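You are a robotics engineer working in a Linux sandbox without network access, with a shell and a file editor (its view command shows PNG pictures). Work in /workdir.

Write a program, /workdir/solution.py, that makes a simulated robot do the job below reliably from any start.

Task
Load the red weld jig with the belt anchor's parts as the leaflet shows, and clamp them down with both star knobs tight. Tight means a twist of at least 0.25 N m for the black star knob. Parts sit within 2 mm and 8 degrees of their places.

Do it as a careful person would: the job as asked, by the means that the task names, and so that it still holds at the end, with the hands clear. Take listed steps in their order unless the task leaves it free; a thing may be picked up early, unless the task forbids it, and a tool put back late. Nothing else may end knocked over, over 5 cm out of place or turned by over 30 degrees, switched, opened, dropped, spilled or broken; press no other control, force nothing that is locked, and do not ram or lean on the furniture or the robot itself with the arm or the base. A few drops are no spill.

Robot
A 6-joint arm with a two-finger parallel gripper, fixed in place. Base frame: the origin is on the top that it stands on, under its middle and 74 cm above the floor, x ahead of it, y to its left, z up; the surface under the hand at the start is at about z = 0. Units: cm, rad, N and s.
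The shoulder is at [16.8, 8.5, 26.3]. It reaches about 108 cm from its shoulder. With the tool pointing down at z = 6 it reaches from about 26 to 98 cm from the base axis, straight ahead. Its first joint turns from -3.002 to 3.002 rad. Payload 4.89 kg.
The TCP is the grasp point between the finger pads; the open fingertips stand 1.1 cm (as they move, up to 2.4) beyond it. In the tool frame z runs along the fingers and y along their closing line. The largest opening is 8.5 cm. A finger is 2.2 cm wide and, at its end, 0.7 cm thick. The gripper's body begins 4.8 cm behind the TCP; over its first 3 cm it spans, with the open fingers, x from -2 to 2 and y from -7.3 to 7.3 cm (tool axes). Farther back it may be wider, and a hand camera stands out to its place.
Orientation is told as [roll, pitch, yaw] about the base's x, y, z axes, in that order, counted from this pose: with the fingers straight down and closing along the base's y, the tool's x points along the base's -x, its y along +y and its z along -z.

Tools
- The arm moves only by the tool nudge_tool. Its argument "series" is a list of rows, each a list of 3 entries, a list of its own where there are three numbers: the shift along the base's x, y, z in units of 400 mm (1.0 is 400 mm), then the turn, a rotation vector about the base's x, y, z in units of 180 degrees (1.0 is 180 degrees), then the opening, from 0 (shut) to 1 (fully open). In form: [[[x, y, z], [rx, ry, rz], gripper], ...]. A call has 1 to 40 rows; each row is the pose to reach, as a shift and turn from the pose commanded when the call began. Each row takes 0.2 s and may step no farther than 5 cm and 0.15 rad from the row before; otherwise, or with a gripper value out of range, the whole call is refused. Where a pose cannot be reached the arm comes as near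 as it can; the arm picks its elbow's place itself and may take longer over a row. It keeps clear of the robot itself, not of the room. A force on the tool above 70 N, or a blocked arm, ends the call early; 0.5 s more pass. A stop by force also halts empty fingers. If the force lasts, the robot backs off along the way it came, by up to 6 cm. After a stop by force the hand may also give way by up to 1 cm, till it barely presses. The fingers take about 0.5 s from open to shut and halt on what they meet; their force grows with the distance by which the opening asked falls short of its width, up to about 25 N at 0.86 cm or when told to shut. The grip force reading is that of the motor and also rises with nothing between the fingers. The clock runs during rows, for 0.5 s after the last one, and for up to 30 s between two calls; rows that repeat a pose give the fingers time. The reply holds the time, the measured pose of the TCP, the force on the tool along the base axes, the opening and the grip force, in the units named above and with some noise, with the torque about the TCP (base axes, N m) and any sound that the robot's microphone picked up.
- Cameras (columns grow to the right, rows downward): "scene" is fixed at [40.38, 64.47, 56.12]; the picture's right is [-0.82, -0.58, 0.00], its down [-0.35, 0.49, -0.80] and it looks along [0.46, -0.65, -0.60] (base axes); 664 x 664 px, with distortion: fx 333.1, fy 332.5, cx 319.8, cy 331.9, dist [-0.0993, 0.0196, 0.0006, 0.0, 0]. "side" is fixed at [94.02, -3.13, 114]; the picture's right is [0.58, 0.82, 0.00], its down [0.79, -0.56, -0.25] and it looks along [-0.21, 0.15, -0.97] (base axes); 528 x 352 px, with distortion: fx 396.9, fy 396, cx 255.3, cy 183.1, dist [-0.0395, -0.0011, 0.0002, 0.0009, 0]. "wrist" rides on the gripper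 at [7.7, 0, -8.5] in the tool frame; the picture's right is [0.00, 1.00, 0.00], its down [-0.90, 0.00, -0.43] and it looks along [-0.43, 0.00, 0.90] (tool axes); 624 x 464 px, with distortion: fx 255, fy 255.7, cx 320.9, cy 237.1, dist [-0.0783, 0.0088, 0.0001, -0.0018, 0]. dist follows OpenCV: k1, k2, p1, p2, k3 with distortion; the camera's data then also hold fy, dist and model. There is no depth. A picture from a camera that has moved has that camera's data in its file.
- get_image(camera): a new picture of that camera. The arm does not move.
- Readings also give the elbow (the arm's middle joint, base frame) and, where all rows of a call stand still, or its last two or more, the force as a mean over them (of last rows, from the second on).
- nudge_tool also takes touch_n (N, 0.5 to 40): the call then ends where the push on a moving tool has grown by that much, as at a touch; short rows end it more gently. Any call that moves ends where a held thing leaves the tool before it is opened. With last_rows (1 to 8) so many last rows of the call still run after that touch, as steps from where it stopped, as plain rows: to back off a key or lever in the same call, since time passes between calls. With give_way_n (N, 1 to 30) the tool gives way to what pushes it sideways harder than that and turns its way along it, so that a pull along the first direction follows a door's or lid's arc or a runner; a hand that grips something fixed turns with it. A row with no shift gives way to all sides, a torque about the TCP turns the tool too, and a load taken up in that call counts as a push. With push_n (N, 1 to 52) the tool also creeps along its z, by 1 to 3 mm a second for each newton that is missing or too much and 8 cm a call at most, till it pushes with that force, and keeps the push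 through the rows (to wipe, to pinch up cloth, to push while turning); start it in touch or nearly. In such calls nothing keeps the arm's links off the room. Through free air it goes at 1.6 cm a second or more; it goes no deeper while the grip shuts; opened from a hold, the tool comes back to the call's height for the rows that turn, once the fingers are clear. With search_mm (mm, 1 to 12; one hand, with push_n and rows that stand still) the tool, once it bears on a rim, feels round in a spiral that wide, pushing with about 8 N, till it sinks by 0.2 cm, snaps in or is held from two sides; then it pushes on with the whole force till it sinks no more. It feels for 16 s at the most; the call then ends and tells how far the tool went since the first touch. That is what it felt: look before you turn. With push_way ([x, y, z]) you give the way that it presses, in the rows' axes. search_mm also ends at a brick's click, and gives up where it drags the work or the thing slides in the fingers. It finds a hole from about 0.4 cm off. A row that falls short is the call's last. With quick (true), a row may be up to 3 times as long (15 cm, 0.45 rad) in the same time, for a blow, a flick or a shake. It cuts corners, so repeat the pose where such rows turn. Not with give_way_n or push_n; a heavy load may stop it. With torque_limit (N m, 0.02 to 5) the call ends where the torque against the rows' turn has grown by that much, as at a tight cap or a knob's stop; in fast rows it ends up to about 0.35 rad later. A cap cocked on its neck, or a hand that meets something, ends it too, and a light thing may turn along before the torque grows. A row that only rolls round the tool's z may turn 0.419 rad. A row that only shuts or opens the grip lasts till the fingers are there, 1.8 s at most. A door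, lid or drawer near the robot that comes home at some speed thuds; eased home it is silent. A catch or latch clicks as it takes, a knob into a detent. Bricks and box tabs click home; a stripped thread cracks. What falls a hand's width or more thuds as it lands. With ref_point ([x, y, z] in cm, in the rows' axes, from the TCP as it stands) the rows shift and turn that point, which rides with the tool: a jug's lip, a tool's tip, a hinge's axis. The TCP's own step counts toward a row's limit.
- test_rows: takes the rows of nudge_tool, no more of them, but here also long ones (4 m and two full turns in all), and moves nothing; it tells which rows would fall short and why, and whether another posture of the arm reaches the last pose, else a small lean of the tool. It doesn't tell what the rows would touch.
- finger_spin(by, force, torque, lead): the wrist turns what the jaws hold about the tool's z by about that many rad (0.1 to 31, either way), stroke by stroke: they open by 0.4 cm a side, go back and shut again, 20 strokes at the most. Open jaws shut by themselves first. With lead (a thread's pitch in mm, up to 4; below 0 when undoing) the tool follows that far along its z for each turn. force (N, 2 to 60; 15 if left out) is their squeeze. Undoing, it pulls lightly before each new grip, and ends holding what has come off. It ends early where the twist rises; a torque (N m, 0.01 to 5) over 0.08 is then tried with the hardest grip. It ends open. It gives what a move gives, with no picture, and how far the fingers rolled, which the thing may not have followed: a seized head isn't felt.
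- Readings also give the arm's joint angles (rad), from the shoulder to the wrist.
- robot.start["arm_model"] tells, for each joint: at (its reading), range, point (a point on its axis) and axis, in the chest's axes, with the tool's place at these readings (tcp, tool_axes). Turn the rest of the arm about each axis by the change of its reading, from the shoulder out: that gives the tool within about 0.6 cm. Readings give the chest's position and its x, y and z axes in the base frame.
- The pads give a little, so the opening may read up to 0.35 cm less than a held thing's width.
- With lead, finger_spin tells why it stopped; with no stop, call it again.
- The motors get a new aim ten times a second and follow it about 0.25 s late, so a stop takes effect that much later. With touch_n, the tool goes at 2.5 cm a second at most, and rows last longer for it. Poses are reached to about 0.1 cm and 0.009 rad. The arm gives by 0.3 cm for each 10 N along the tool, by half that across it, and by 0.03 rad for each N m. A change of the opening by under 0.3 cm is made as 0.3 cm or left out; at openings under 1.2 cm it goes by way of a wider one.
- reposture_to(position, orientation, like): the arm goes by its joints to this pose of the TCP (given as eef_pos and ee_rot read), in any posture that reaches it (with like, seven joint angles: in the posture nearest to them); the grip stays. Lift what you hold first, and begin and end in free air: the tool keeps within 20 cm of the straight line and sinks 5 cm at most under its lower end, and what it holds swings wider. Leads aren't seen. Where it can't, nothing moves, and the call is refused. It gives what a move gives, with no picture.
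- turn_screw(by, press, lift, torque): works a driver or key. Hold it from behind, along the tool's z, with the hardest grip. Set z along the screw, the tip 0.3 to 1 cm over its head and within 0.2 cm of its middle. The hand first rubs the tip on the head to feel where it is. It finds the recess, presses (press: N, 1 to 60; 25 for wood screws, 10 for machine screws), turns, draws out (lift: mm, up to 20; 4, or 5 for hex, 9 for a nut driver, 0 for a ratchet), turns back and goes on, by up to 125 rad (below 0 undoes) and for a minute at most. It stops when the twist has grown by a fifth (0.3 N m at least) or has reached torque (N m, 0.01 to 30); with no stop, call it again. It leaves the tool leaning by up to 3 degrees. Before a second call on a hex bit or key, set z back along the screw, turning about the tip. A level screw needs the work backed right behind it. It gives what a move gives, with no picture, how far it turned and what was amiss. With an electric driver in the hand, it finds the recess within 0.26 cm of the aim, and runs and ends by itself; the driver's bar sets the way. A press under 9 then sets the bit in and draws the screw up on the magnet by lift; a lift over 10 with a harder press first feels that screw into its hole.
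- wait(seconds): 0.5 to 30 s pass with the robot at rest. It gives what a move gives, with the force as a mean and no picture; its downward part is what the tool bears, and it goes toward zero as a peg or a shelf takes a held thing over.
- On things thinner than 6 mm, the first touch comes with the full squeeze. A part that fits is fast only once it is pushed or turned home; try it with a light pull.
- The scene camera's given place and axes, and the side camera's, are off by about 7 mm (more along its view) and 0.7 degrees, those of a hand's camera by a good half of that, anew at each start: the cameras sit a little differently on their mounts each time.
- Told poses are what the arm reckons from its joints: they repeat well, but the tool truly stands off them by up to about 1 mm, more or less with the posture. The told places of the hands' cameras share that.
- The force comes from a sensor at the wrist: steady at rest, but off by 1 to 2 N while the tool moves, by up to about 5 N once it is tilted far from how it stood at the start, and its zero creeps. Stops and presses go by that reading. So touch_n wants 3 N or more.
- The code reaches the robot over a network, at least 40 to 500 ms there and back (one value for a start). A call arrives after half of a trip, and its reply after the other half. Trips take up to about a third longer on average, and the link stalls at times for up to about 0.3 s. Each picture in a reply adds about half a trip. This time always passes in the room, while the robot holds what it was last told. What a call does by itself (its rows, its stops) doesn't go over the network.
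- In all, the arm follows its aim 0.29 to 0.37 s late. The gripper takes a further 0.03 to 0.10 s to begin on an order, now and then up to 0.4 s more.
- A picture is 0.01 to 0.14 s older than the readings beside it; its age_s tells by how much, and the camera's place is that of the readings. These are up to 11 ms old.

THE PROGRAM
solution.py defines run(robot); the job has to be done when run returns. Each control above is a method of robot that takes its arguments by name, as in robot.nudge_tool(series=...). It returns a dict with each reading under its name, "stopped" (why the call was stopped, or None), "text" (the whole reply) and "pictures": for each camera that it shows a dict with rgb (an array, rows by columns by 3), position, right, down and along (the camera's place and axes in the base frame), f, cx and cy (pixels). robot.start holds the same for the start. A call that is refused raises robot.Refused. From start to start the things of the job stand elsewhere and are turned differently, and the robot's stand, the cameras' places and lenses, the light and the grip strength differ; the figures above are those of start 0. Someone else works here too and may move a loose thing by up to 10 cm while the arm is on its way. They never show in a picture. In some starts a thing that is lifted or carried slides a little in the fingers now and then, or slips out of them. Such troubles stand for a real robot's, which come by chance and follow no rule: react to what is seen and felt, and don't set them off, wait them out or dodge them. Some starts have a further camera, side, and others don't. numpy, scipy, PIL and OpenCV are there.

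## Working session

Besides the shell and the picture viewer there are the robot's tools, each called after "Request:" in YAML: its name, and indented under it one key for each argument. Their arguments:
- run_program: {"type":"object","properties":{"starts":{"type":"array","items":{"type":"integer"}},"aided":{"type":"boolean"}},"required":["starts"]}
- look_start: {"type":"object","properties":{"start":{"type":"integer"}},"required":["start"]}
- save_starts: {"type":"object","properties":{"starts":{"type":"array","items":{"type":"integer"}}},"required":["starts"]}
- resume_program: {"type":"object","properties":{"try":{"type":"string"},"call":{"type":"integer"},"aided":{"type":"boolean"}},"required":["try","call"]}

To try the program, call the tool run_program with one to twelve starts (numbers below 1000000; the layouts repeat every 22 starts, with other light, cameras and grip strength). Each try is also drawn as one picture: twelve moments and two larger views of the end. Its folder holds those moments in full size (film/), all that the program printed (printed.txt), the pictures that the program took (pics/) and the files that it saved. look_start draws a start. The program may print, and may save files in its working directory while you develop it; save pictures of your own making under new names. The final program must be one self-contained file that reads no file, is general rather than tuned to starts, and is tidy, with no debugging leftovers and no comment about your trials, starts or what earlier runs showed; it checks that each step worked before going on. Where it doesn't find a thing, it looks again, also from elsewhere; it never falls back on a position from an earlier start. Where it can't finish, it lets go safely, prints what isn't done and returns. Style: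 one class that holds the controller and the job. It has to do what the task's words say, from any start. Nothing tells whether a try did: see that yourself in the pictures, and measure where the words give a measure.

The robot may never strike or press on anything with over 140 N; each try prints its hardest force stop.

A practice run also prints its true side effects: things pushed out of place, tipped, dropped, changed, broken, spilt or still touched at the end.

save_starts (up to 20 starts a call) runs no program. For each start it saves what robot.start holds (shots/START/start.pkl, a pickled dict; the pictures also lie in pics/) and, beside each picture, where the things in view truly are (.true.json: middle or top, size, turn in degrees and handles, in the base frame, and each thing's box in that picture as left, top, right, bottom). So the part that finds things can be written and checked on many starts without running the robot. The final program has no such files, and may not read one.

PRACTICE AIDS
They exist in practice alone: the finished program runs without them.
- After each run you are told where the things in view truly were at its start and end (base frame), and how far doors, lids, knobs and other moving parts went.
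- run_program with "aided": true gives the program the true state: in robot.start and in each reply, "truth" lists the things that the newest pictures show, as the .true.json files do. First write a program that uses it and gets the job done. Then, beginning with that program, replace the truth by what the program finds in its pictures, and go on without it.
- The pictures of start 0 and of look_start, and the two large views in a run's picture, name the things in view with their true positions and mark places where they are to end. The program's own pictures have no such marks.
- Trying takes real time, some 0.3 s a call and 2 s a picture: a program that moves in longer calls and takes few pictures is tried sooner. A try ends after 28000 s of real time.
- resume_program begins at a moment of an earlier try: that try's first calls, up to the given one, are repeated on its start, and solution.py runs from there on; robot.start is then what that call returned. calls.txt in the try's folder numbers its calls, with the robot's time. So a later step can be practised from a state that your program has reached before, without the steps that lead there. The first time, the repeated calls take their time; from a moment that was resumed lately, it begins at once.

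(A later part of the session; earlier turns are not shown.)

```bash
cd /workdir/dev; ls; wc -l src/*; cat build.sh; cat src/00_head.py src/10_geometry.py src/20_models.py
```

```text
ba.py
base.py
build.sh
col.py
collect.py
crop.py
d7.py
det.py
det2.py
det3.py
draw.py
ds.py
fitdims.py
fitjig.py
fitknob.py
fitparts.py
he7.npy
he7b.npy
leaf.py
leaf2.py
mont.py
mos.py
o1.txt
o2.txt
plan0.py
plan1.py
recal.py
res.py
slab.py
src
stats.py
top1.py
util.py
worlds
   12 src/00_head.py
  144 src/10_geometry.py
  165 src/20_models.py
   89 src/30_arm.py
  202 src/40_vision.py
  231 src/45_detect.py
  275 src/50_plan.py
  296 src/60_job.py
   67 src/90_debug.py
 1481 total
#!/bin/bash
# build.sh [resume pickle]
cd /workdir/dev
(for f in src/[0-6]*.py; do cat $f; echo; echo; done; echo "RESUME = '$1'"; cat src/90_debug.py) > ../solution.py
python3 -m py_compile ../solution.py
"""Loads the red weld jig with the belt anchor's parts and clamps them down with the star knobs."""
from functools import lru_cache
from itertools import product
from types import SimpleNamespace as Record

import cv2
import numpy as np
from numpy.linalg import inv, norm
from scipy.spatial.distance import cdist
from scipy.spatial.transform import Rotation

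UP = np.array([0.0, 0.0, 1.0])
# ----------------------------------------------------------------------------------------------
# Poses and solids (cm, rad; a pose is a 4 x 4 matrix)
# ----------------------------------------------------------------------------------------------

def pose(x=0.0, y=0.0, z=0.0, yaw=0.0):
    c, s = np.cos(yaw), np.sin(yaw)
    return np.array([[c, -s, 0, x], [s, c, 0, y], [0, 0, 1, z], [0, 0, 0, 1.0]])


def twist(vector):
    """The pose with shift vector[:3] and rotation vector vector[3:]."""
    frame = np.eye(4)
    frame[:3, :3] = cv2.Rodrigues(np.array(vector[3:], float))[0]
    frame[:3, 3] = vector[:3]
    return frame


def tilt(about_x=0.0, about_y=0.0):
    return twist([0, 0, 0, about_x, 0, 0]) @ twist([0, 0, 0, 0, about_y, 0])


def rotation_vector(frame):
    return Rotation.from_matrix(frame[:3, :3]).as_rotvec()


def apply(frame, points):
    return np.asarray(points, float) @ frame[:3, :3].T + frame[:3, 3]


def shifted(frame, shift):
    return pose(*shift) @ frame


def yaw_of(frame):
    return np.arctan2(frame[1, 0], frame[0, 0])


def wrap(angle, period=2 * np.pi):
    return (angle + period / 2) % period - period / 2


def unit(vectors):
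    return vectors / np.maximum(np.linalg.norm(vectors, axis=-1, keepdims=True), 1e-9)


def loft(first, second):
    """The convex solid between two like polygons: its corners, faces and edges."""
    n = len(first)
    corners = np.array([*first, *second], float)
    faces = [[i, (i + 1) % n, (i + 1) % n + n, i + n] for i in range(n)]
    faces += [list(range(n)), list(range(n, 2 * n))]
    planes = []
    for face in faces:
        ring = corners[face]
        normal = unit(np.cross(ring, np.roll(ring, -1, 0)).sum(0))
        normal *= np.sign(normal @ (ring.mean(0) - corners.mean(0)))
        planes.append([*normal, -normal @ ring.mean(0)])
    edges = []
    for i in range(n):
        j = (i + 1) % n
        edges += [(i, j, i, n), (i + n, j + n, i, n + 1), (j, j + n, i, j)]
    return Record(corners=corners, faces=faces, planes=np.array(planes), edges=edges)


def prism(outline, z0, z1):
    return loft([(x, y, z0) for x, y in outline], [(x, y, z1) for x, y in outline])


def bar(profile, x0, x1):
    return loft([(x0, y, z) for y, z in profile], [(x1, y, z) for y, z in profile])


def box(x0, x1, y0, y1, z0, z1):
    return prism([(x0, y0), (x1, y0), (x1, y1), (x0, y1)], z0, z1)


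def rod(x, y, radius, z0, z1, top_radius=None, sides=16):
    angles = np.arange(sides) * 2 * np.pi / sides
    return loft(*[[(x + r * np.cos(a), y + r * np.sin(a), z) for a in angles]
                  for r, z in ((radius, z0), (top_radius or radius, z1))])


def stack_planes(solids):
    """The solids' planes as one array; short lists are filled up by repeating."""
    most = max(len(solid.planes) for solid in solids)
    return np.array([np.resize(solid.planes, (most, 4)) for solid in solids])


def distance(planes, points):
    """Signed distance (a lower bound) of each point from the nearest of the solids."""
    flat = planes.reshape(-1, 4)
    side = points @ flat[:, :3].T + flat[:, 3]
    return side.reshape(len(points), *planes.shape[:2]).max(2).min(1)


def hidden(planes, points, eye):
    """Which of the points one of the solids hides from the eye."""
    flat = planes.reshape(-1, 4).astype(np.float32)
    size = (len(points), *planes.shape[:2])
    start = (points.astype(np.float32) @ flat[:, :3].T + flat[:, 3]).reshape(size)
    end = (flat[:, :3] @ eye + flat[:, 3]).astype(np.float32).reshape(size[1:])
    with np.errstate(divide="ignore", invalid="ignore"):
        crossing = start / (start - end)
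    enter = np.where(start > 0, np.where(end > 0, 2, crossing), 0).max(2)
    leave = np.where((start <= 0) & (end > 0), crossing, 1).min(2)
    return (enter < leave).any(1)


def shape(solids, holes=(), step=0.3):
    """A rigid body of solids with upright holes (x, y, radius, z0, z1), sampled along its edges."""
    planes = stack_planes(solids)
    rows = []
    for solid in solids:
        for i, j, left, right in solid.edges:
            a, b = solid.corners[i], solid.corners[j]
            count = int(np.linalg.norm(b - a) / step + 0.63)
            rows += [(a + (b - a) * (k + 0.5) / count, unit(b - a), solid.planes[left, :3],
                      solid.planes[right, :3]) for k in range(count)]
    points, _, one, two = np.array(rows).transpose(1, 0, 2)
    bend = (one * two).sum(1, keepdims=True)
    over_one, over_two = unit(one * bend - two), unit(two * bend - one)
    buried = [distance(planes, points + 0.02 * way) < 0
              for way in (one + over_one, two + over_two, one + two)]
    seam = np.where(buried[2], buried[0] & buried[1], buried[0] | buried[1])
    rows = [row for row, drop in zip(rows, seam) if not drop]
    lifts = [unit(row[2] + row[3]) for row in rows]
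    concave = (buried[2] & ~seam)[~seam]
    for k in np.nonzero(concave)[0]:
        point, tangent, one, two = rows[k]
        if distance(planes, (point + 0.02 * (one - two))[None])[0] < 0:
            one, two = two, one
        rows[k], lifts[k] = (point, tangent, one, one + 1e-3 * two), unit(one - two)
    sharp = [c or row[2] @ row[3] < 0.9 for row, c in zip(rows, concave)]
    for x, y, radius, z0, z1 in holes:
        for angle in np.arange(14) * np.pi / 7:
            out = np.array([np.cos(angle), np.sin(angle), 0])
            for z, up in ((z1, UP), (z0, -UP)):
                rows.append((np.array([x, y, z]) + radius * out, np.cross(UP, out), up, -out))
                lifts.append(up)
                sharp.append(True)
    points, tangents, one, two = np.array(rows).transpose(1, 0, 2)
    return Record(solids=solids, holes=holes, planes=planes, points=points, tangents=tangents,
                  one=one, two=two, lifted=points + 0.03 * np.array(lifts), sharp=np.array(sharp),
                  corners=np.vstack([solid.corners for solid in solids]))
# ----------------------------------------------------------------------------------------------
# The jig, the parts and the leaflet's plan (the jig's x runs along the channel, y to the back)
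# ----------------------------------------------------------------------------------------------

SHEET = 0.25
BORE = 0.5
SIDES = (-1, 1)


def pin(x, y, z0, z1, radius=0.45):
    return [rod(x, y, radius, z0, z1 - 0.65), rod(x, y, radius, z1 - 0.65, z1, 0.16)]


def jig_shape():
    solids = [box(-15, 15, -10, 8.8, 0, 1.6), box(-4.4, 4.4, -2, 2, 1.6, 3),
              box(-4.8, 4.8, -9.1, -6.9, 1.6, 1.63)]
    for s in SIDES:
        solids += [box(s * 5.2, s * 8.8, 3.2, 7, 1.6, 3), box(s * 8.3, s * 10.5, -9.1, -7.1, 1.6, 5.8),
                   *pin(s * 2.6, 0, 3, 9), *pin(s * 7.6, 0, 1.6, 4.7), *pin(s * 11.2, 0, 1.6, 5.05),
                   *pin(s * 7, 5.4, 3, 5.05), rod(s * 9.4, -5.5, 0.39, 1.6, 8.15),
                   rod(s * 9.4, -8, 0.28, 5.8, 7.2),
                   rod(s * 13.6, -8.6, 0.61, 1.6, 1.75), rod(s * 13.6, 7.4, 0.61, 1.6, 1.75)]
    return shape(solids, step=0.5)


def channel_shape(length, width, height, holes):
    x, y = length / 2, width / 2
    walls = [box(-x, x, s * y, s * (y - SHEET), SHEET, height) for s in SIDES]
    return shape([box(-x, x, -y, y, 0, SHEET), *walls],
                 [(s * at, 0, BORE, 0, SHEET) for at in holes for s in SIDES])


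def angle_shape(width, back, front):
    x = width / 2
    return shape([box(-x, x, back, front, 0, SHEET), box(-x, x, back, back + SHEET, SHEET, 4)],
                 [(0, 0, BORE, 0, SHEET)])


def knob_shape():
    lobe = [(0, 0, 0), (1.26, -0.73, 0), (2.03, -0.19, 0), (2.03, 0.19, 0), (1.26, 0.73, 0)]
    lobes = [prism(apply(pose(yaw=k * np.pi / 3), lobe)[:, :2], 1.3, 2.5) for k in range(6)]
    return shape([rod(0, 0, 0.9, 0, 1.3), *lobes])


JIG = jig_shape()
BENCH = box(-70, 70, -24.5, 50.5, -0.01, 0)
LEAFLET = shape([bar([(0, 0.1), (15.9, 25.5), (16.03, 25.42), (0.13, 0.02)], -20.7, 20.7)], step=1)
EASEL = shape([bar([(-0.3, 0), (15.6, 25.8), (16.6, 25.8), (22, 0)], -21, 21)], step=1)
STAND = shape([box(-21, 15.1, -21.5, 13, 6.8, 10.3), rod(0, 0, 14, 0, 6.8), rod(6, 0, 7.7, 10.3, 34)], step=1)
SHAPES = {
    "block": shape([box(-3.1, 3.1, -2.2, 2.2, 0, 1.4)], [(s * 1.8, 0, 0.47, 0, 1.4) for s in SIDES]),
    "channel": channel_shape(26, 5.6, 2.78, (2.6, 7.6, 11.2)),
    "bracket": angle_shape(4.4, -2.55, 1.8),
    "doubler": channel_shape(10, 5, 4.25, (2.6,)),
    "bulkhead": angle_shape(4.9, -1.4, 1.4),
    "tube": shape([rod(0, 0, 1, 0, 4)], [(0, 0, 0.46, 0, 4)]),
    "nut": shape([box(-0.93, 0.93, -0.93, 0.93, 0, 0.9)], [(0, 0, 0.47, 0, 0.9)], step=0.2),
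    "plate": channel_shape(10, 5, 1.45, (2.6,)),
    "strap": shape([bar([(-3.5, 0), (3.6, 0), (3.6, 0.55), (1.7, 1.38), (-3.5, 1.38)], -1.1, 1.1)],
                   [(0, 0, 0.43, 0, 1.38), (0, -2.5, 0.32, 0, 1.38)]),
    "knob": knob_shape(),
}
TUBE_TOP = shape([rod(0, 0, 1, 3.9, 4)])
COLOURS = {"block": "copper", "bracket": "yellow", "strap": "yellow", "channel": "steel",
           "doubler": "steel", "plate": "steel", "tube": "steel", "bulkhead": "black", "nut": "black",
           "knob": "black"}
REPEATS = {"block": 2, "channel": 2, "doubler": 2, "plate": 2, "nut": 4, "knob": 6, "tube": 24,
           "bracket": 1, "bulkhead": 1, "strap": 1}
PEGBOARD = shape([box(-74, 74, 49.5, 56, 0, 95)], step=8)
POLE = shape([rod(-14, -14.5, 4.5, 10.3, 120, sides=8)], step=3)

# The leaflet's steps in their order: each part with its place in the jig.
PLAN = [
    *[("block", pose(s * 9.4, 0, 1.6)) for s in SIDES],
    ("channel", pose(0, 0, 3)),
    *[("bracket", pose(s * 7, 5.4, 3)) for s in SIDES],
    ("doubler", pose(0, 0, 3.25)),
    *[("bulkhead", pose(s * 7.6, 0, 3.25, -s * np.pi / 2)) for s in SIDES],
    *[("tube", pose(s * 2.6, 0, 3.5)) for s in SIDES],
    *[("nut", pose(s * x, y, 3.25)) for x, y in ((11.2, 0), (7, 5.4)) for s in SIDES],
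    ("plate", pose(0, 0, 7.5)),
    *[("strap", pose(s * 9.4, -5.5, 5.8)) for s in SIDES],
    *[("knob", pose(s * 9.4, -5.5, 7.2)) for s in SIDES],
]
# Heights in the jig at which a part on its way down meets a pin's tip or an edge.
ENTRIES = {"block": (5.05, 4.7), "channel": (9, 5.05), "bracket": (5.8, 5.05), "doubler": (9, 5.8),
           "bulkhead": (5.8, 4.7), "tube": (9,), "nut": (5.05,), "plate": (9,), "strap": (8.15, 7.2),
           "knob": (8.15,)}


def pinch(line, middle, width, depths=(2.2,), slides=(), skew=0.0, cost=0.0):
    """Two faces to hold a part by: their normal, the point between them and their distance.

    depths (below the part's top) and slides (along the faces) tell where the pads may go; skew is
    how far askew the fingers may close and still turn the part square to them.
    """
    return Record(line=np.array(line, float), middle=np.array(middle, float), width=width, depths=depths,
                  slides=(0, *slides), skew=skew, cost=cost)


def heading(yaw):
    return np.array([np.cos(yaw), np.sin(yaw), 0])


def channel_pinches(width, height, depths, slides):
    walls = [pinch(Y, (0, s * (width - SHEET) / 2, height / 2), SHEET, (min(height - 0.5, 2.2),), slides, 1.0, 1.0)
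             for s in SIDES]
    return [pinch(Y, (0, 0, height / 2), width, depths, slides, 0.6), *walls, pinch(Z, (0, 0, height / 2), height)]


def angle_pinches(width, back, front, depths):
    return [pinch(Y, (0, back + SHEET / 2, 2), SHEET, depths, (1.3,), 1.0),
            pinch(Z, (0, (back + front) / 2, SHEET / 2), SHEET),
            pinch(X, (0, back + 0.3, 0.3), width, (1.5, 3.0), cost=3.0)]


X, Y, Z = np.eye(3)
PINCHES = {
    "block": [pinch(Y, (0, 0, 0.7), 4.4, (1.15,), (1,), 0.6), pinch(X, (0, 0, 0.7), 6.2, (1.15,), (1,), 0.6, 0.2)],
    "channel": channel_pinches(5.6, 2.78, (2.0, 1.0), ()),
    "bracket": angle_pinches(4.4, -2.55, 1.8, (1.0, 2.2)),
    "doubler": channel_pinches(5.0, 4.25, (1.4, 2.5), (2,)),
    "bulkhead": angle_pinches(4.9, -1.4, 1.4, (2.0, 1.2)),
    "tube": [pinch(heading(k * np.pi / 12), (0, 0, 2), 2.0, (1.9,)) for k in range(12)],
    "nut": [pinch(line, (0, 0, 0.45), 1.86, (0.7,), (0.5,), 0.8) for line in (X, Y)],
    "plate": channel_pinches(5.0, 1.45, (1.15,), (2,)),
    "strap": [pinch(X, (0, -0.4, 0.7), 2.2, (1.1,), (1.5,), 1.0), pinch(Y, (0, 0.05, 0.5), 7.1, (1.2,), (), 0.2, 1.5)],
    "knob": [*[pinch(heading((k + 0.5) * np.pi / 3), (0, 0, 1.9), 3.7, (1.5,), (), 0.6) for k in range(3)],
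             *[pinch(heading(k * np.pi / 3), (0, 0, 1.9), 4.06, (1.5,), cost=4.0) for k in range(3)]],
}
# How a toppled part can lie: its own direction that points down, and the turns it takes to right it.
TOPPLES = {
    "block": [(X, 1), (Y, 1)],
    "tube": [(X, 1)],
    "nut": [(X, 1)],
    "strap": [(X, 1), (-X, 1), (-Y, 1), (Z, 2)],
    "bracket": [(X, 1), (-X, 1), (-Y, 2), (unit(3.75 * Y + 4.1 * Z), 3)],
    "bulkhead": [(X, 1), (-X, 1), (-Y, 2), (unit(3.75 * Y + 2.55 * Z), 3)],
    "knob": [(unit(1.3 * Y - 0.95 * Z), 1), (Y, 1), (Z, 2)],
    **{kind: [(X, 1), (Y, 2), (Z, 2)] for kind in ("channel", "doubler", "plate")},
}
REVERSIBLE = ("block", "tube", "nut")


def grounded(kind, place):
    """The part's pose, turned as given, with its middle over the origin and its lowest point at z = 0."""
    corners = apply(place, SHAPES[kind].corners)
    return shifted(place, -np.array([*(corners.min(0) + corners.max(0))[:2] / 2, corners[:, 2].min()]))


def lying(kind, down):
    """The pose in which the part rests with this direction of its own pointing down."""
    axis = np.cross(down, -UP) if abs(down[2]) < 0.99 else X
    return grounded(kind, twist([0, 0, 0, *unit(axis) * np.arccos(-down[2])]))


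def rests(kind):
    """Every way the part can lie, as (its direction that points down, turns from upright)."""
    yaws = np.arange(REPEATS[kind]) * 2 * np.pi / REPEATS[kind]
    return [(-Z, 0), *[(Z, 0)] * (kind in REVERSIBLE),
            *[(apply(pose(yaw=yaw), down), count) for down, count in TOPPLES[kind] for yaw in yaws]]


def turns_to_right(kind, place):
    return max(rests(kind), key=lambda rest: -rest[0] @ place[2, :3])[1]
```

```bash
cd /workdir/dev; cat src/30_arm.py src/40_vision.py
```

```text
# ----------------------------------------------------------------------------------------------
# The arm and the hand
# ----------------------------------------------------------------------------------------------

SHOULDER = np.array([6.0, 0.0, 26.3])
UPPER_ARM, FOREARM, WRIST_LINK, WRIST_OFFSET, HAND_LENGTH = 42.5, 39.2, 9.97, 13.4, 24.2
JOINT_LOW = np.array([-2.9, -1.6, 0.14, -1.1, 0.45, -2.98])
JOINT_HIGH = np.array([2.9, 1.9, 2.78, 4.7, 2.7, 2.98])
POINT_DOWN = np.diag([-1.0, 1.0, -1.0, 1.0])
FULL_GAP = 8.5


def arm_axes(turn):
    return np.array([np.cos(turn), np.sin(turn), 0]), np.array([-np.sin(turn), np.cos(turn), 0])


def arm_chain(joints):
    """The elbow, the forearm's end and the wrist's centre (in the arm's plane), and the tool."""
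    out, left = arm_axes(joints[0])
    slope = joints[1] + joints[2]
    droop = slope - joints[3]
    link = np.cos(droop) * out - np.sin(droop) * UP
    elbow = SHOULDER + UPPER_ARM * (np.sin(joints[1]) * out + np.cos(joints[1]) * UP)
    end = elbow + FOREARM * (np.sin(slope) * out + np.cos(slope) * UP)
    wrist = end + WRIST_OFFSET * left + WRIST_LINK * link
    z = np.cos(joints[4]) * left - np.sin(joints[4]) * (np.cos(droop) * UP + np.sin(droop) * out)
    x = -link * np.cos(joints[5]) - np.cross(z, link) * np.sin(joints[5])
    tool = np.eye(4)
    tool[:3] = np.column_stack([x, np.cross(z, x), z, wrist + HAND_LENGTH * z])
    return elbow, end, wrist, tool


def joints_for(tool, limited=True):
    """The joint angles for a pose of the tool, or None if it is out of reach."""
    x, z = tool[:3, 0], tool[:3, 2]
    wrist = tool[:3, 3] - HAND_LENGTH * z - SHOULDER
    radius = np.hypot(wrist[0], wrist[1])
    if limited and radius < WRIST_OFFSET + 4:
        return None
    turn = np.arctan2(wrist[1], wrist[0]) - np.arcsin(min(WRIST_OFFSET / radius, 1))
    out, left = arm_axes(turn)
    droop = np.arctan2(-z @ out, -z[2])
    link = np.cos(droop) * out - np.sin(droop) * UP
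    ahead, height = (wrist - WRIST_LINK * link) @ out, wrist[2] - WRIST_LINK * link[2]
    bend = (ahead ** 2 + height ** 2 - UPPER_ARM ** 2 - FOREARM ** 2) / (2 * UPPER_ARM * FOREARM)
    elbow = np.arccos(np.clip(bend, -1, 1))
    lift = np.arctan2(ahead, height) - np.arctan2(FOREARM * np.sin(elbow),
                                                  UPPER_ARM + FOREARM * np.cos(elbow))
    joints = np.array([turn, lift, elbow, lift + elbow - droop, np.arccos(np.clip(z @ left, -1, 1)),
                       np.arctan2(link @ tool[:3, 1], -link @ x)])
    if limited and not ((joints > JOINT_LOW) & (joints < JOINT_HIGH)).all():
        return None
    return joints


def arm_spheres(joints):
    """Centres and radii of spheres that cover the arm from the shoulder to the flange."""
    elbow, end, wrist, tool = arm_chain(joints)
    left, z = arm_axes(joints[0])[1], tool[:3, 2]
    corner = end + WRIST_OFFSET * left
    links = [(SHOULDER + 13.8 * left, elbow + 13.8 * left, 5.2, 12), (elbow + 15 * left, elbow, 6.0, 4),
             (elbow, end, 4.1, 12), (end - left, corner, 4.2, 5),
             (corner + 0.25 * (corner - wrist), wrist, 4.2, 4), (wrist - 2.5 * z, wrist + 13 * z, 4.2, 6)]
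    return (np.vstack([np.linspace(a, b, count) for a, b, _, count in links]),
            np.concatenate([np.full(count, radius) for _, _, radius, count in links]))


def fingertip(gap):
    """How far the fingertips stand beyond the TCP at this opening."""
    return np.sqrt(5.75 ** 2 - (gap / 2 - 0.55) ** 2) - 3.35


@lru_cache(maxsize=None)
def hand_shape(gap):
    """The gripper and its camera in the tool's frame; the first two solids are the pads."""
    y, tip = gap / 2, fingertip(gap)
    swing = 0.8 * (1 - gap / FULL_GAP) - 0.13
    knuckle_y, knuckle_z = 3.06 + 3.18 * np.cos(swing), -8.35 + 3.18 * np.sin(swing)
    links = [
        (1.1, [(y, tip), (y + 0.7, tip), (y + 0.7, tip - 3.75), (y, tip - 3.75)]),
        (0.75, [(y + 0.7, tip - 0.6), (y + 1.3, tip - 1.3), (y + 1.45, tip - 3.9), (y + 0.7, tip - 3.9)]),
        (1.35, [(y + 0.2, tip - 3.8), (y + 1.5, tip - 3.8), (y + 3.1, tip - 4.6), (y + 3.1, tip - 5.6),
                (y + 0.2, tip - 5.0)]),
        (1.95, [(y + 0.15, tip - 4.3), (y + 1.35, tip - 4.3), (2.2, -8), (0.6, -7.5)]),
        (1.35, [(y + 2, tip - 4.7), (y + 3.1, tip - 4.7), (knuckle_y + 0.8, knuckle_z),
                (knuckle_y, knuckle_z - 0.8), (3, -9)])]
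    solids = [bar([(s * a, b) for a, b in profile], -half, half) for half, profile in links for s in SIDES]
    solids += [box(-3.4, 3.4, -4, 4, -14, -6.4), box(3.4, 10, -2.4, 2.4, -12.5, -7)]
    return shape(solids, step=0.6)
# ----------------------------------------------------------------------------------------------
# Pictures
# ----------------------------------------------------------------------------------------------

def camera_pose(picture):
    frame = np.eye(4)
    axes = np.array([picture["right"], picture["down"], picture["along"]], float).T
    frame[:3, :3] = Rotation.from_matrix(axes).as_matrix()
    frame[:3, 3] = picture["position"]
    return frame


def make_view(picture, tool, mount, gap):
    """A hand-camera picture without its distortion, with the pixels that the hand leaves free."""
    rgb = np.asarray(picture["rgb"])
    size = (int(rgb.shape[1] * 1.14), int(rgb.shape[0] * 1.1))
    focal, centre = float(picture["f"]), np.array(size) / 2
    lens = np.array([[focal, 0, picture["cx"]], [0, picture.get("fy", focal), picture["cy"]], [0, 0, 1]])
    ideal = np.array([[focal, 0, centre[0]], [0, focal, centre[1]], [0, 0, 1]])
    u, v = cv2.initUndistortRectifyMap(lens, np.array(picture.get("dist", np.zeros(5)), float), None,
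                                       ideal, size, cv2.CV_32FC1)
    image = cv2.remap(rgb, u, v, cv2.INTER_CUBIC, borderMode=cv2.BORDER_REPLICATE).astype(np.float32)
    framed = (u > 2) & (v > 2) & (u < rgb.shape[1] - 3) & (v < rgb.shape[0] - 3)
    view = Record(tool=tool, camera=tool @ mount, focal=focal, centre=centre, framed=framed, gap=gap,
                  hand=hand_shape(round(max(gap, 0.0), 1)))
    fingers = outline(view, view.hand.solids[:-1], inv(mount))
    view.free = framed & (cv2.dilate(fingers, np.ones((15, 15), np.uint8)) == 0)
    level = np.median(image[view.free])
    view.tones = cv2.GaussianBlur(np.sqrt((image + 2) / (level + 2)), (0, 0), 0.6)
    red, green, blue = cv2.split(np.log(cv2.GaussianBlur(image, (0, 0), 0.9) + 6))
    view.colours = np.dstack([green, red - green, blue - green])
    return view


def project(view, points):
    """Pixels of points that are given in the camera's frame."""
    return points[..., :2] / np.maximum(points[..., 2:], 0.5) * view.focal + view.centre


def pixels(view, points):
    return project(view, apply(inv(view.camera), points))


def on_plane(view, uv, height):
    """Where the rays through these pixels meet the level plane at this height."""
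    uv = np.asarray(uv, float)
    rays = np.concatenate([(uv - view.centre) / view.focal, np.ones_like(uv[..., :1])], -1)
    rays = rays @ view.camera[:3, :3].T
    eye = view.camera[:3, 3]
    return eye + rays * (height - eye[2]) / np.minimum(rays[..., 2:], -1e-3)


def sample(image, uv):
    """The image's nearest values at these pixels, zero outside it."""
    u, v = np.rint(uv[..., 0]).astype(int), np.rint(uv[..., 1]).astype(int)
    inside = (u >= 0) & (v >= 0) & (u < image.shape[1]) & (v < image.shape[0])
    values = image[v * inside, u * inside]
    values[~inside] = 0
    return values


def fill(canvas, uv, value):
    hull = cv2.convexHull(np.rint(np.clip(uv, -60000, 60000) * 16).astype(np.int32))
    cv2.fillConvexPoly(canvas, hull, value, cv2.LINE_8, 4)


def outline(view, solids, relative):
    """The mask of solids whose pose in the camera's frame is given."""
    mask = np.zeros(view.framed.shape, np.uint8)
    for solid in solids:
        corners = apply(relative, solid.corners)
        ends = np.array([corners[list(edge[:2])] for edge in solid.edges])
        cut = ends[(ends[:, 0, 2] > 1) != (ends[:, 1, 2] > 1)]
        share = (1 - cut[:, :1, 2]) / (cut[:, 1:, 2] - cut[:, :1, 2])
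        points = np.vstack([corners[corners[:, 2] > 1], cut[:, 0] + share * (cut[:, 1] - cut[:, 0])])
        if len(points) > 2:
            fill(mask, project(view, points), 1)
    return mask


def visible_edges(view, body, relative, covers=()):
    """The body's edge samples that show in the view, and their weights (contours count most).

    relative is the body's pose in the camera's frame; covers are other things, as (shape, pose).
    """
    eye = inv(relative)[:3, 3]
    sight = eye - body.points
    one, two = (sight * body.one).sum(1) > 0, (sight * body.two).sum(1) > 0
    points = apply(relative, body.points)
    shown = ((one != two) | (one & two & body.sharp)) & (points[:, 2] > 3)
    index = np.nonzero(shown & sample(view.framed, project(view, points)))[0]
    place = view.camera @ relative
    blockers = [(body.planes, np.eye(4)), (view.hand.planes[:-1] - [0, 0, 0, 0.06], inv(view.tool) @ place)]
    blockers += [(cover.planes, inv(at) @ place) for cover, at in covers]
    for planes, frame in blockers:
        if len(index):
            index = index[~hidden(planes, apply(frame, body.lifted[index]), apply(frame, eye))]
    return index, np.where(one != two, 1.0, 0.6)[index]


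def match_edges(view, body, relative, index, reach):
    """Seeks the picture's edge beside each sample: its pixel, normal, offset and strength."""
    uv = project(view, apply(relative, body.points[index]))
    along = unit(project(view, apply(relative, body.points[index] + 0.05 * body.tangents[index])) - uv)
    normal = along[:, ::-1] * [-1, 1]
    steps = np.arange(-reach - 1, reach + 1.01, 0.5)
    line = uv[:, None] + steps[:, None] * normal[:, None]
    profile = sum(cv2.remap(view.tones, (line + k * along[:, None]).astype(np.float32), None,
                            cv2.INTER_LINEAR) for k in (-1, 0, 1)) / 3
    slope = norm(profile[:, 2:] - profile[:, :-2], axis=2)
    before, here, after = slope[:, :-2], slope[:, 1:-1], slope[:, 2:]
    steps = steps[2:-2]
    merit = ((here > before) & (here >= after)) * np.minimum(here, 0.25) * np.exp(-(steps / reach) ** 2)
    best = np.arange(len(index)), merit.argmax(1)
    curve = np.minimum(before[best] - 2 * here[best] + after[best], -1e-6)
    offset = steps[best[1]] + 0.25 * (before[best] - after[best]) / curve
    offset = np.where(merit[best] > 0, offset, reach)
    strength = np.minimum(here[best] / 0.06, 1) ** 2 * (merit[best] > 0)
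    return uv + offset[:, None] * normal, normal, offset, strength


def fit_edges(views, body, relatives, spread, reaches, covers=()):
    """Fits a body's edges to the views.

    relatives(x) gives the body's pose in each view's camera frame, and x starts at zero with the
    given spread. Returns x and the share of the visible edges that the pictures bear out.
    """
    x, prior = np.zeros(len(spread)), np.diag(2 / np.array(spread, float) ** 2)
    support = 0.0
    for turn, reach in enumerate(reaches):
        frames = relatives(x)
        nudged = [relatives(x + 1e-4 * axis) for axis in np.eye(len(x))]
        if turn % 3 == 0:
            shown = [visible_edges(view, body, frame, covers) for view, frame in zip(views, frames)]
        rows = []
        for k, (view, (index, weight)) in enumerate(zip(views, shown)):
            if len(index) > 5:
                found, normal, offset, strength = match_edges(view, body, frames[k], index, reach)
                misses = [((project(view, apply(each[k], body.points[index])) - found) * normal).sum(1)
                          for each in nudged]
                rows.append(np.column_stack([offset, strength, weight, (misses + offset).T / 1e-4]))
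        if not rows:
            return x, 0.0
        rows = np.vstack(rows)
        (offset, strength, weight), slopes = rows[:, :3].T, rows[:, 3:]
        step = np.zeros(len(x))
        for scale in (0.8, 0.5, 0.35, 0.35):
            trust = strength * weight / (1 + ((slopes @ step - offset) / (scale * reach)) ** 2) ** 2
            step = np.linalg.solve(slopes.T @ (trust[:, None] * slopes) + prior,
                                   slopes.T @ (trust * offset) - prior @ x)
        x = x + step
        support = np.average(strength * np.exp(-((slopes @ step - offset) / 1.1) ** 2), weights=weight)
    return x, support


def fit_resting(views, body, place, reaches=(4, 3, 2, 2, 1.5, 1.5), covers=(), spread=(1, 1, 0.3)):
    """Refines the place of a body that can only slide and turn on a level top."""
    def moved(x):
        return pose(*place[:3, 3]) @ pose(x[0], x[1], 0, x[2]) @ pose(*-place[:3, 3]) @ place

    cameras = [inv(view.camera) for view in views]
    x, support = fit_edges(views, body, lambda x: [camera @ moved(x) for camera in cameras],
                           spread, reaches, covers)
    return moved(x), support


def wood_tint(view):
    """The bench top's two colour ratios: the commonest yellowish ones within the arm's reach."""
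    rows, columns = np.nonzero(view.free[::3, ::3])
    places = on_plane(view, np.column_stack([columns, rows]) * 3, 0)
    tints = view.colours[rows * 3, columns * 3, 1:][norm(places[:, :2] - SHOULDER[:2], axis=1) < 100]
    warmth = tints[:, 0] - tints[:, 1]
    return np.median(tints[warmth > 0.8 * np.percentile(warmth, 85)], axis=0)


def find_jig(view, tint):
    """The jig's place from its red plate, or None."""
    redness = (view.colours[..., 1:] - tint).sum(2)
    red = ((redness > 0.22) & (view.colours[..., 2] - tint[1] > 0.08) & view.free).astype(np.uint8)
    red = cv2.morphologyEx(red, cv2.MORPH_OPEN, np.ones((3, 3), np.uint8))
    found = []
    for contour in cv2.findContours(red, cv2.RETR_EXTERNAL, cv2.CHAIN_APPROX_NONE)[0]:
        if len(contour) < 60:
            continue
        rim = on_plane(view, contour[:, 0], 1.3)[:, :2].astype(np.float32)
        middle, (a, b), angle = cv2.minAreaRect(rim)
        if abs(max(a, b) - 30) < 4 and abs(min(a, b) - 18.8) < 4:
            for turn in (0, np.pi):
                guess = pose(*middle, 0, np.radians(angle + 90 * (b > a)) + turn) @ pose(0, 0.6)
                found.append(fit_resting([view], JIG, guess, (6, 5, 4, 3, 2, 2, 1.5), spread=(3, 3, 0.3)))
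    place, support = max(found, key=lambda each: each[1], default=(None, 0))
    return place if support > 0.35 else None


def calibrate(views, mount, jig):
    """Fits the camera's place on the hand, together with the jig's, to views from all sides."""
    def relatives(x):
        return [inv(view.tool @ mount @ twist(x[:6])) @ jig @ pose(x[6], x[7], 0, x[8]) for view in views]

    x, support = fit_edges(views, JIG, relatives, [0.4] * 3 + [0.01] * 3 + [2, 2, 0.1],
                           (12, 9, 7, 5, 4, 3, 2, 2, 1.5, 1.5))
    return mount @ twist(x[:6]), jig @ pose(x[6], x[7], 0, x[8]), support
```

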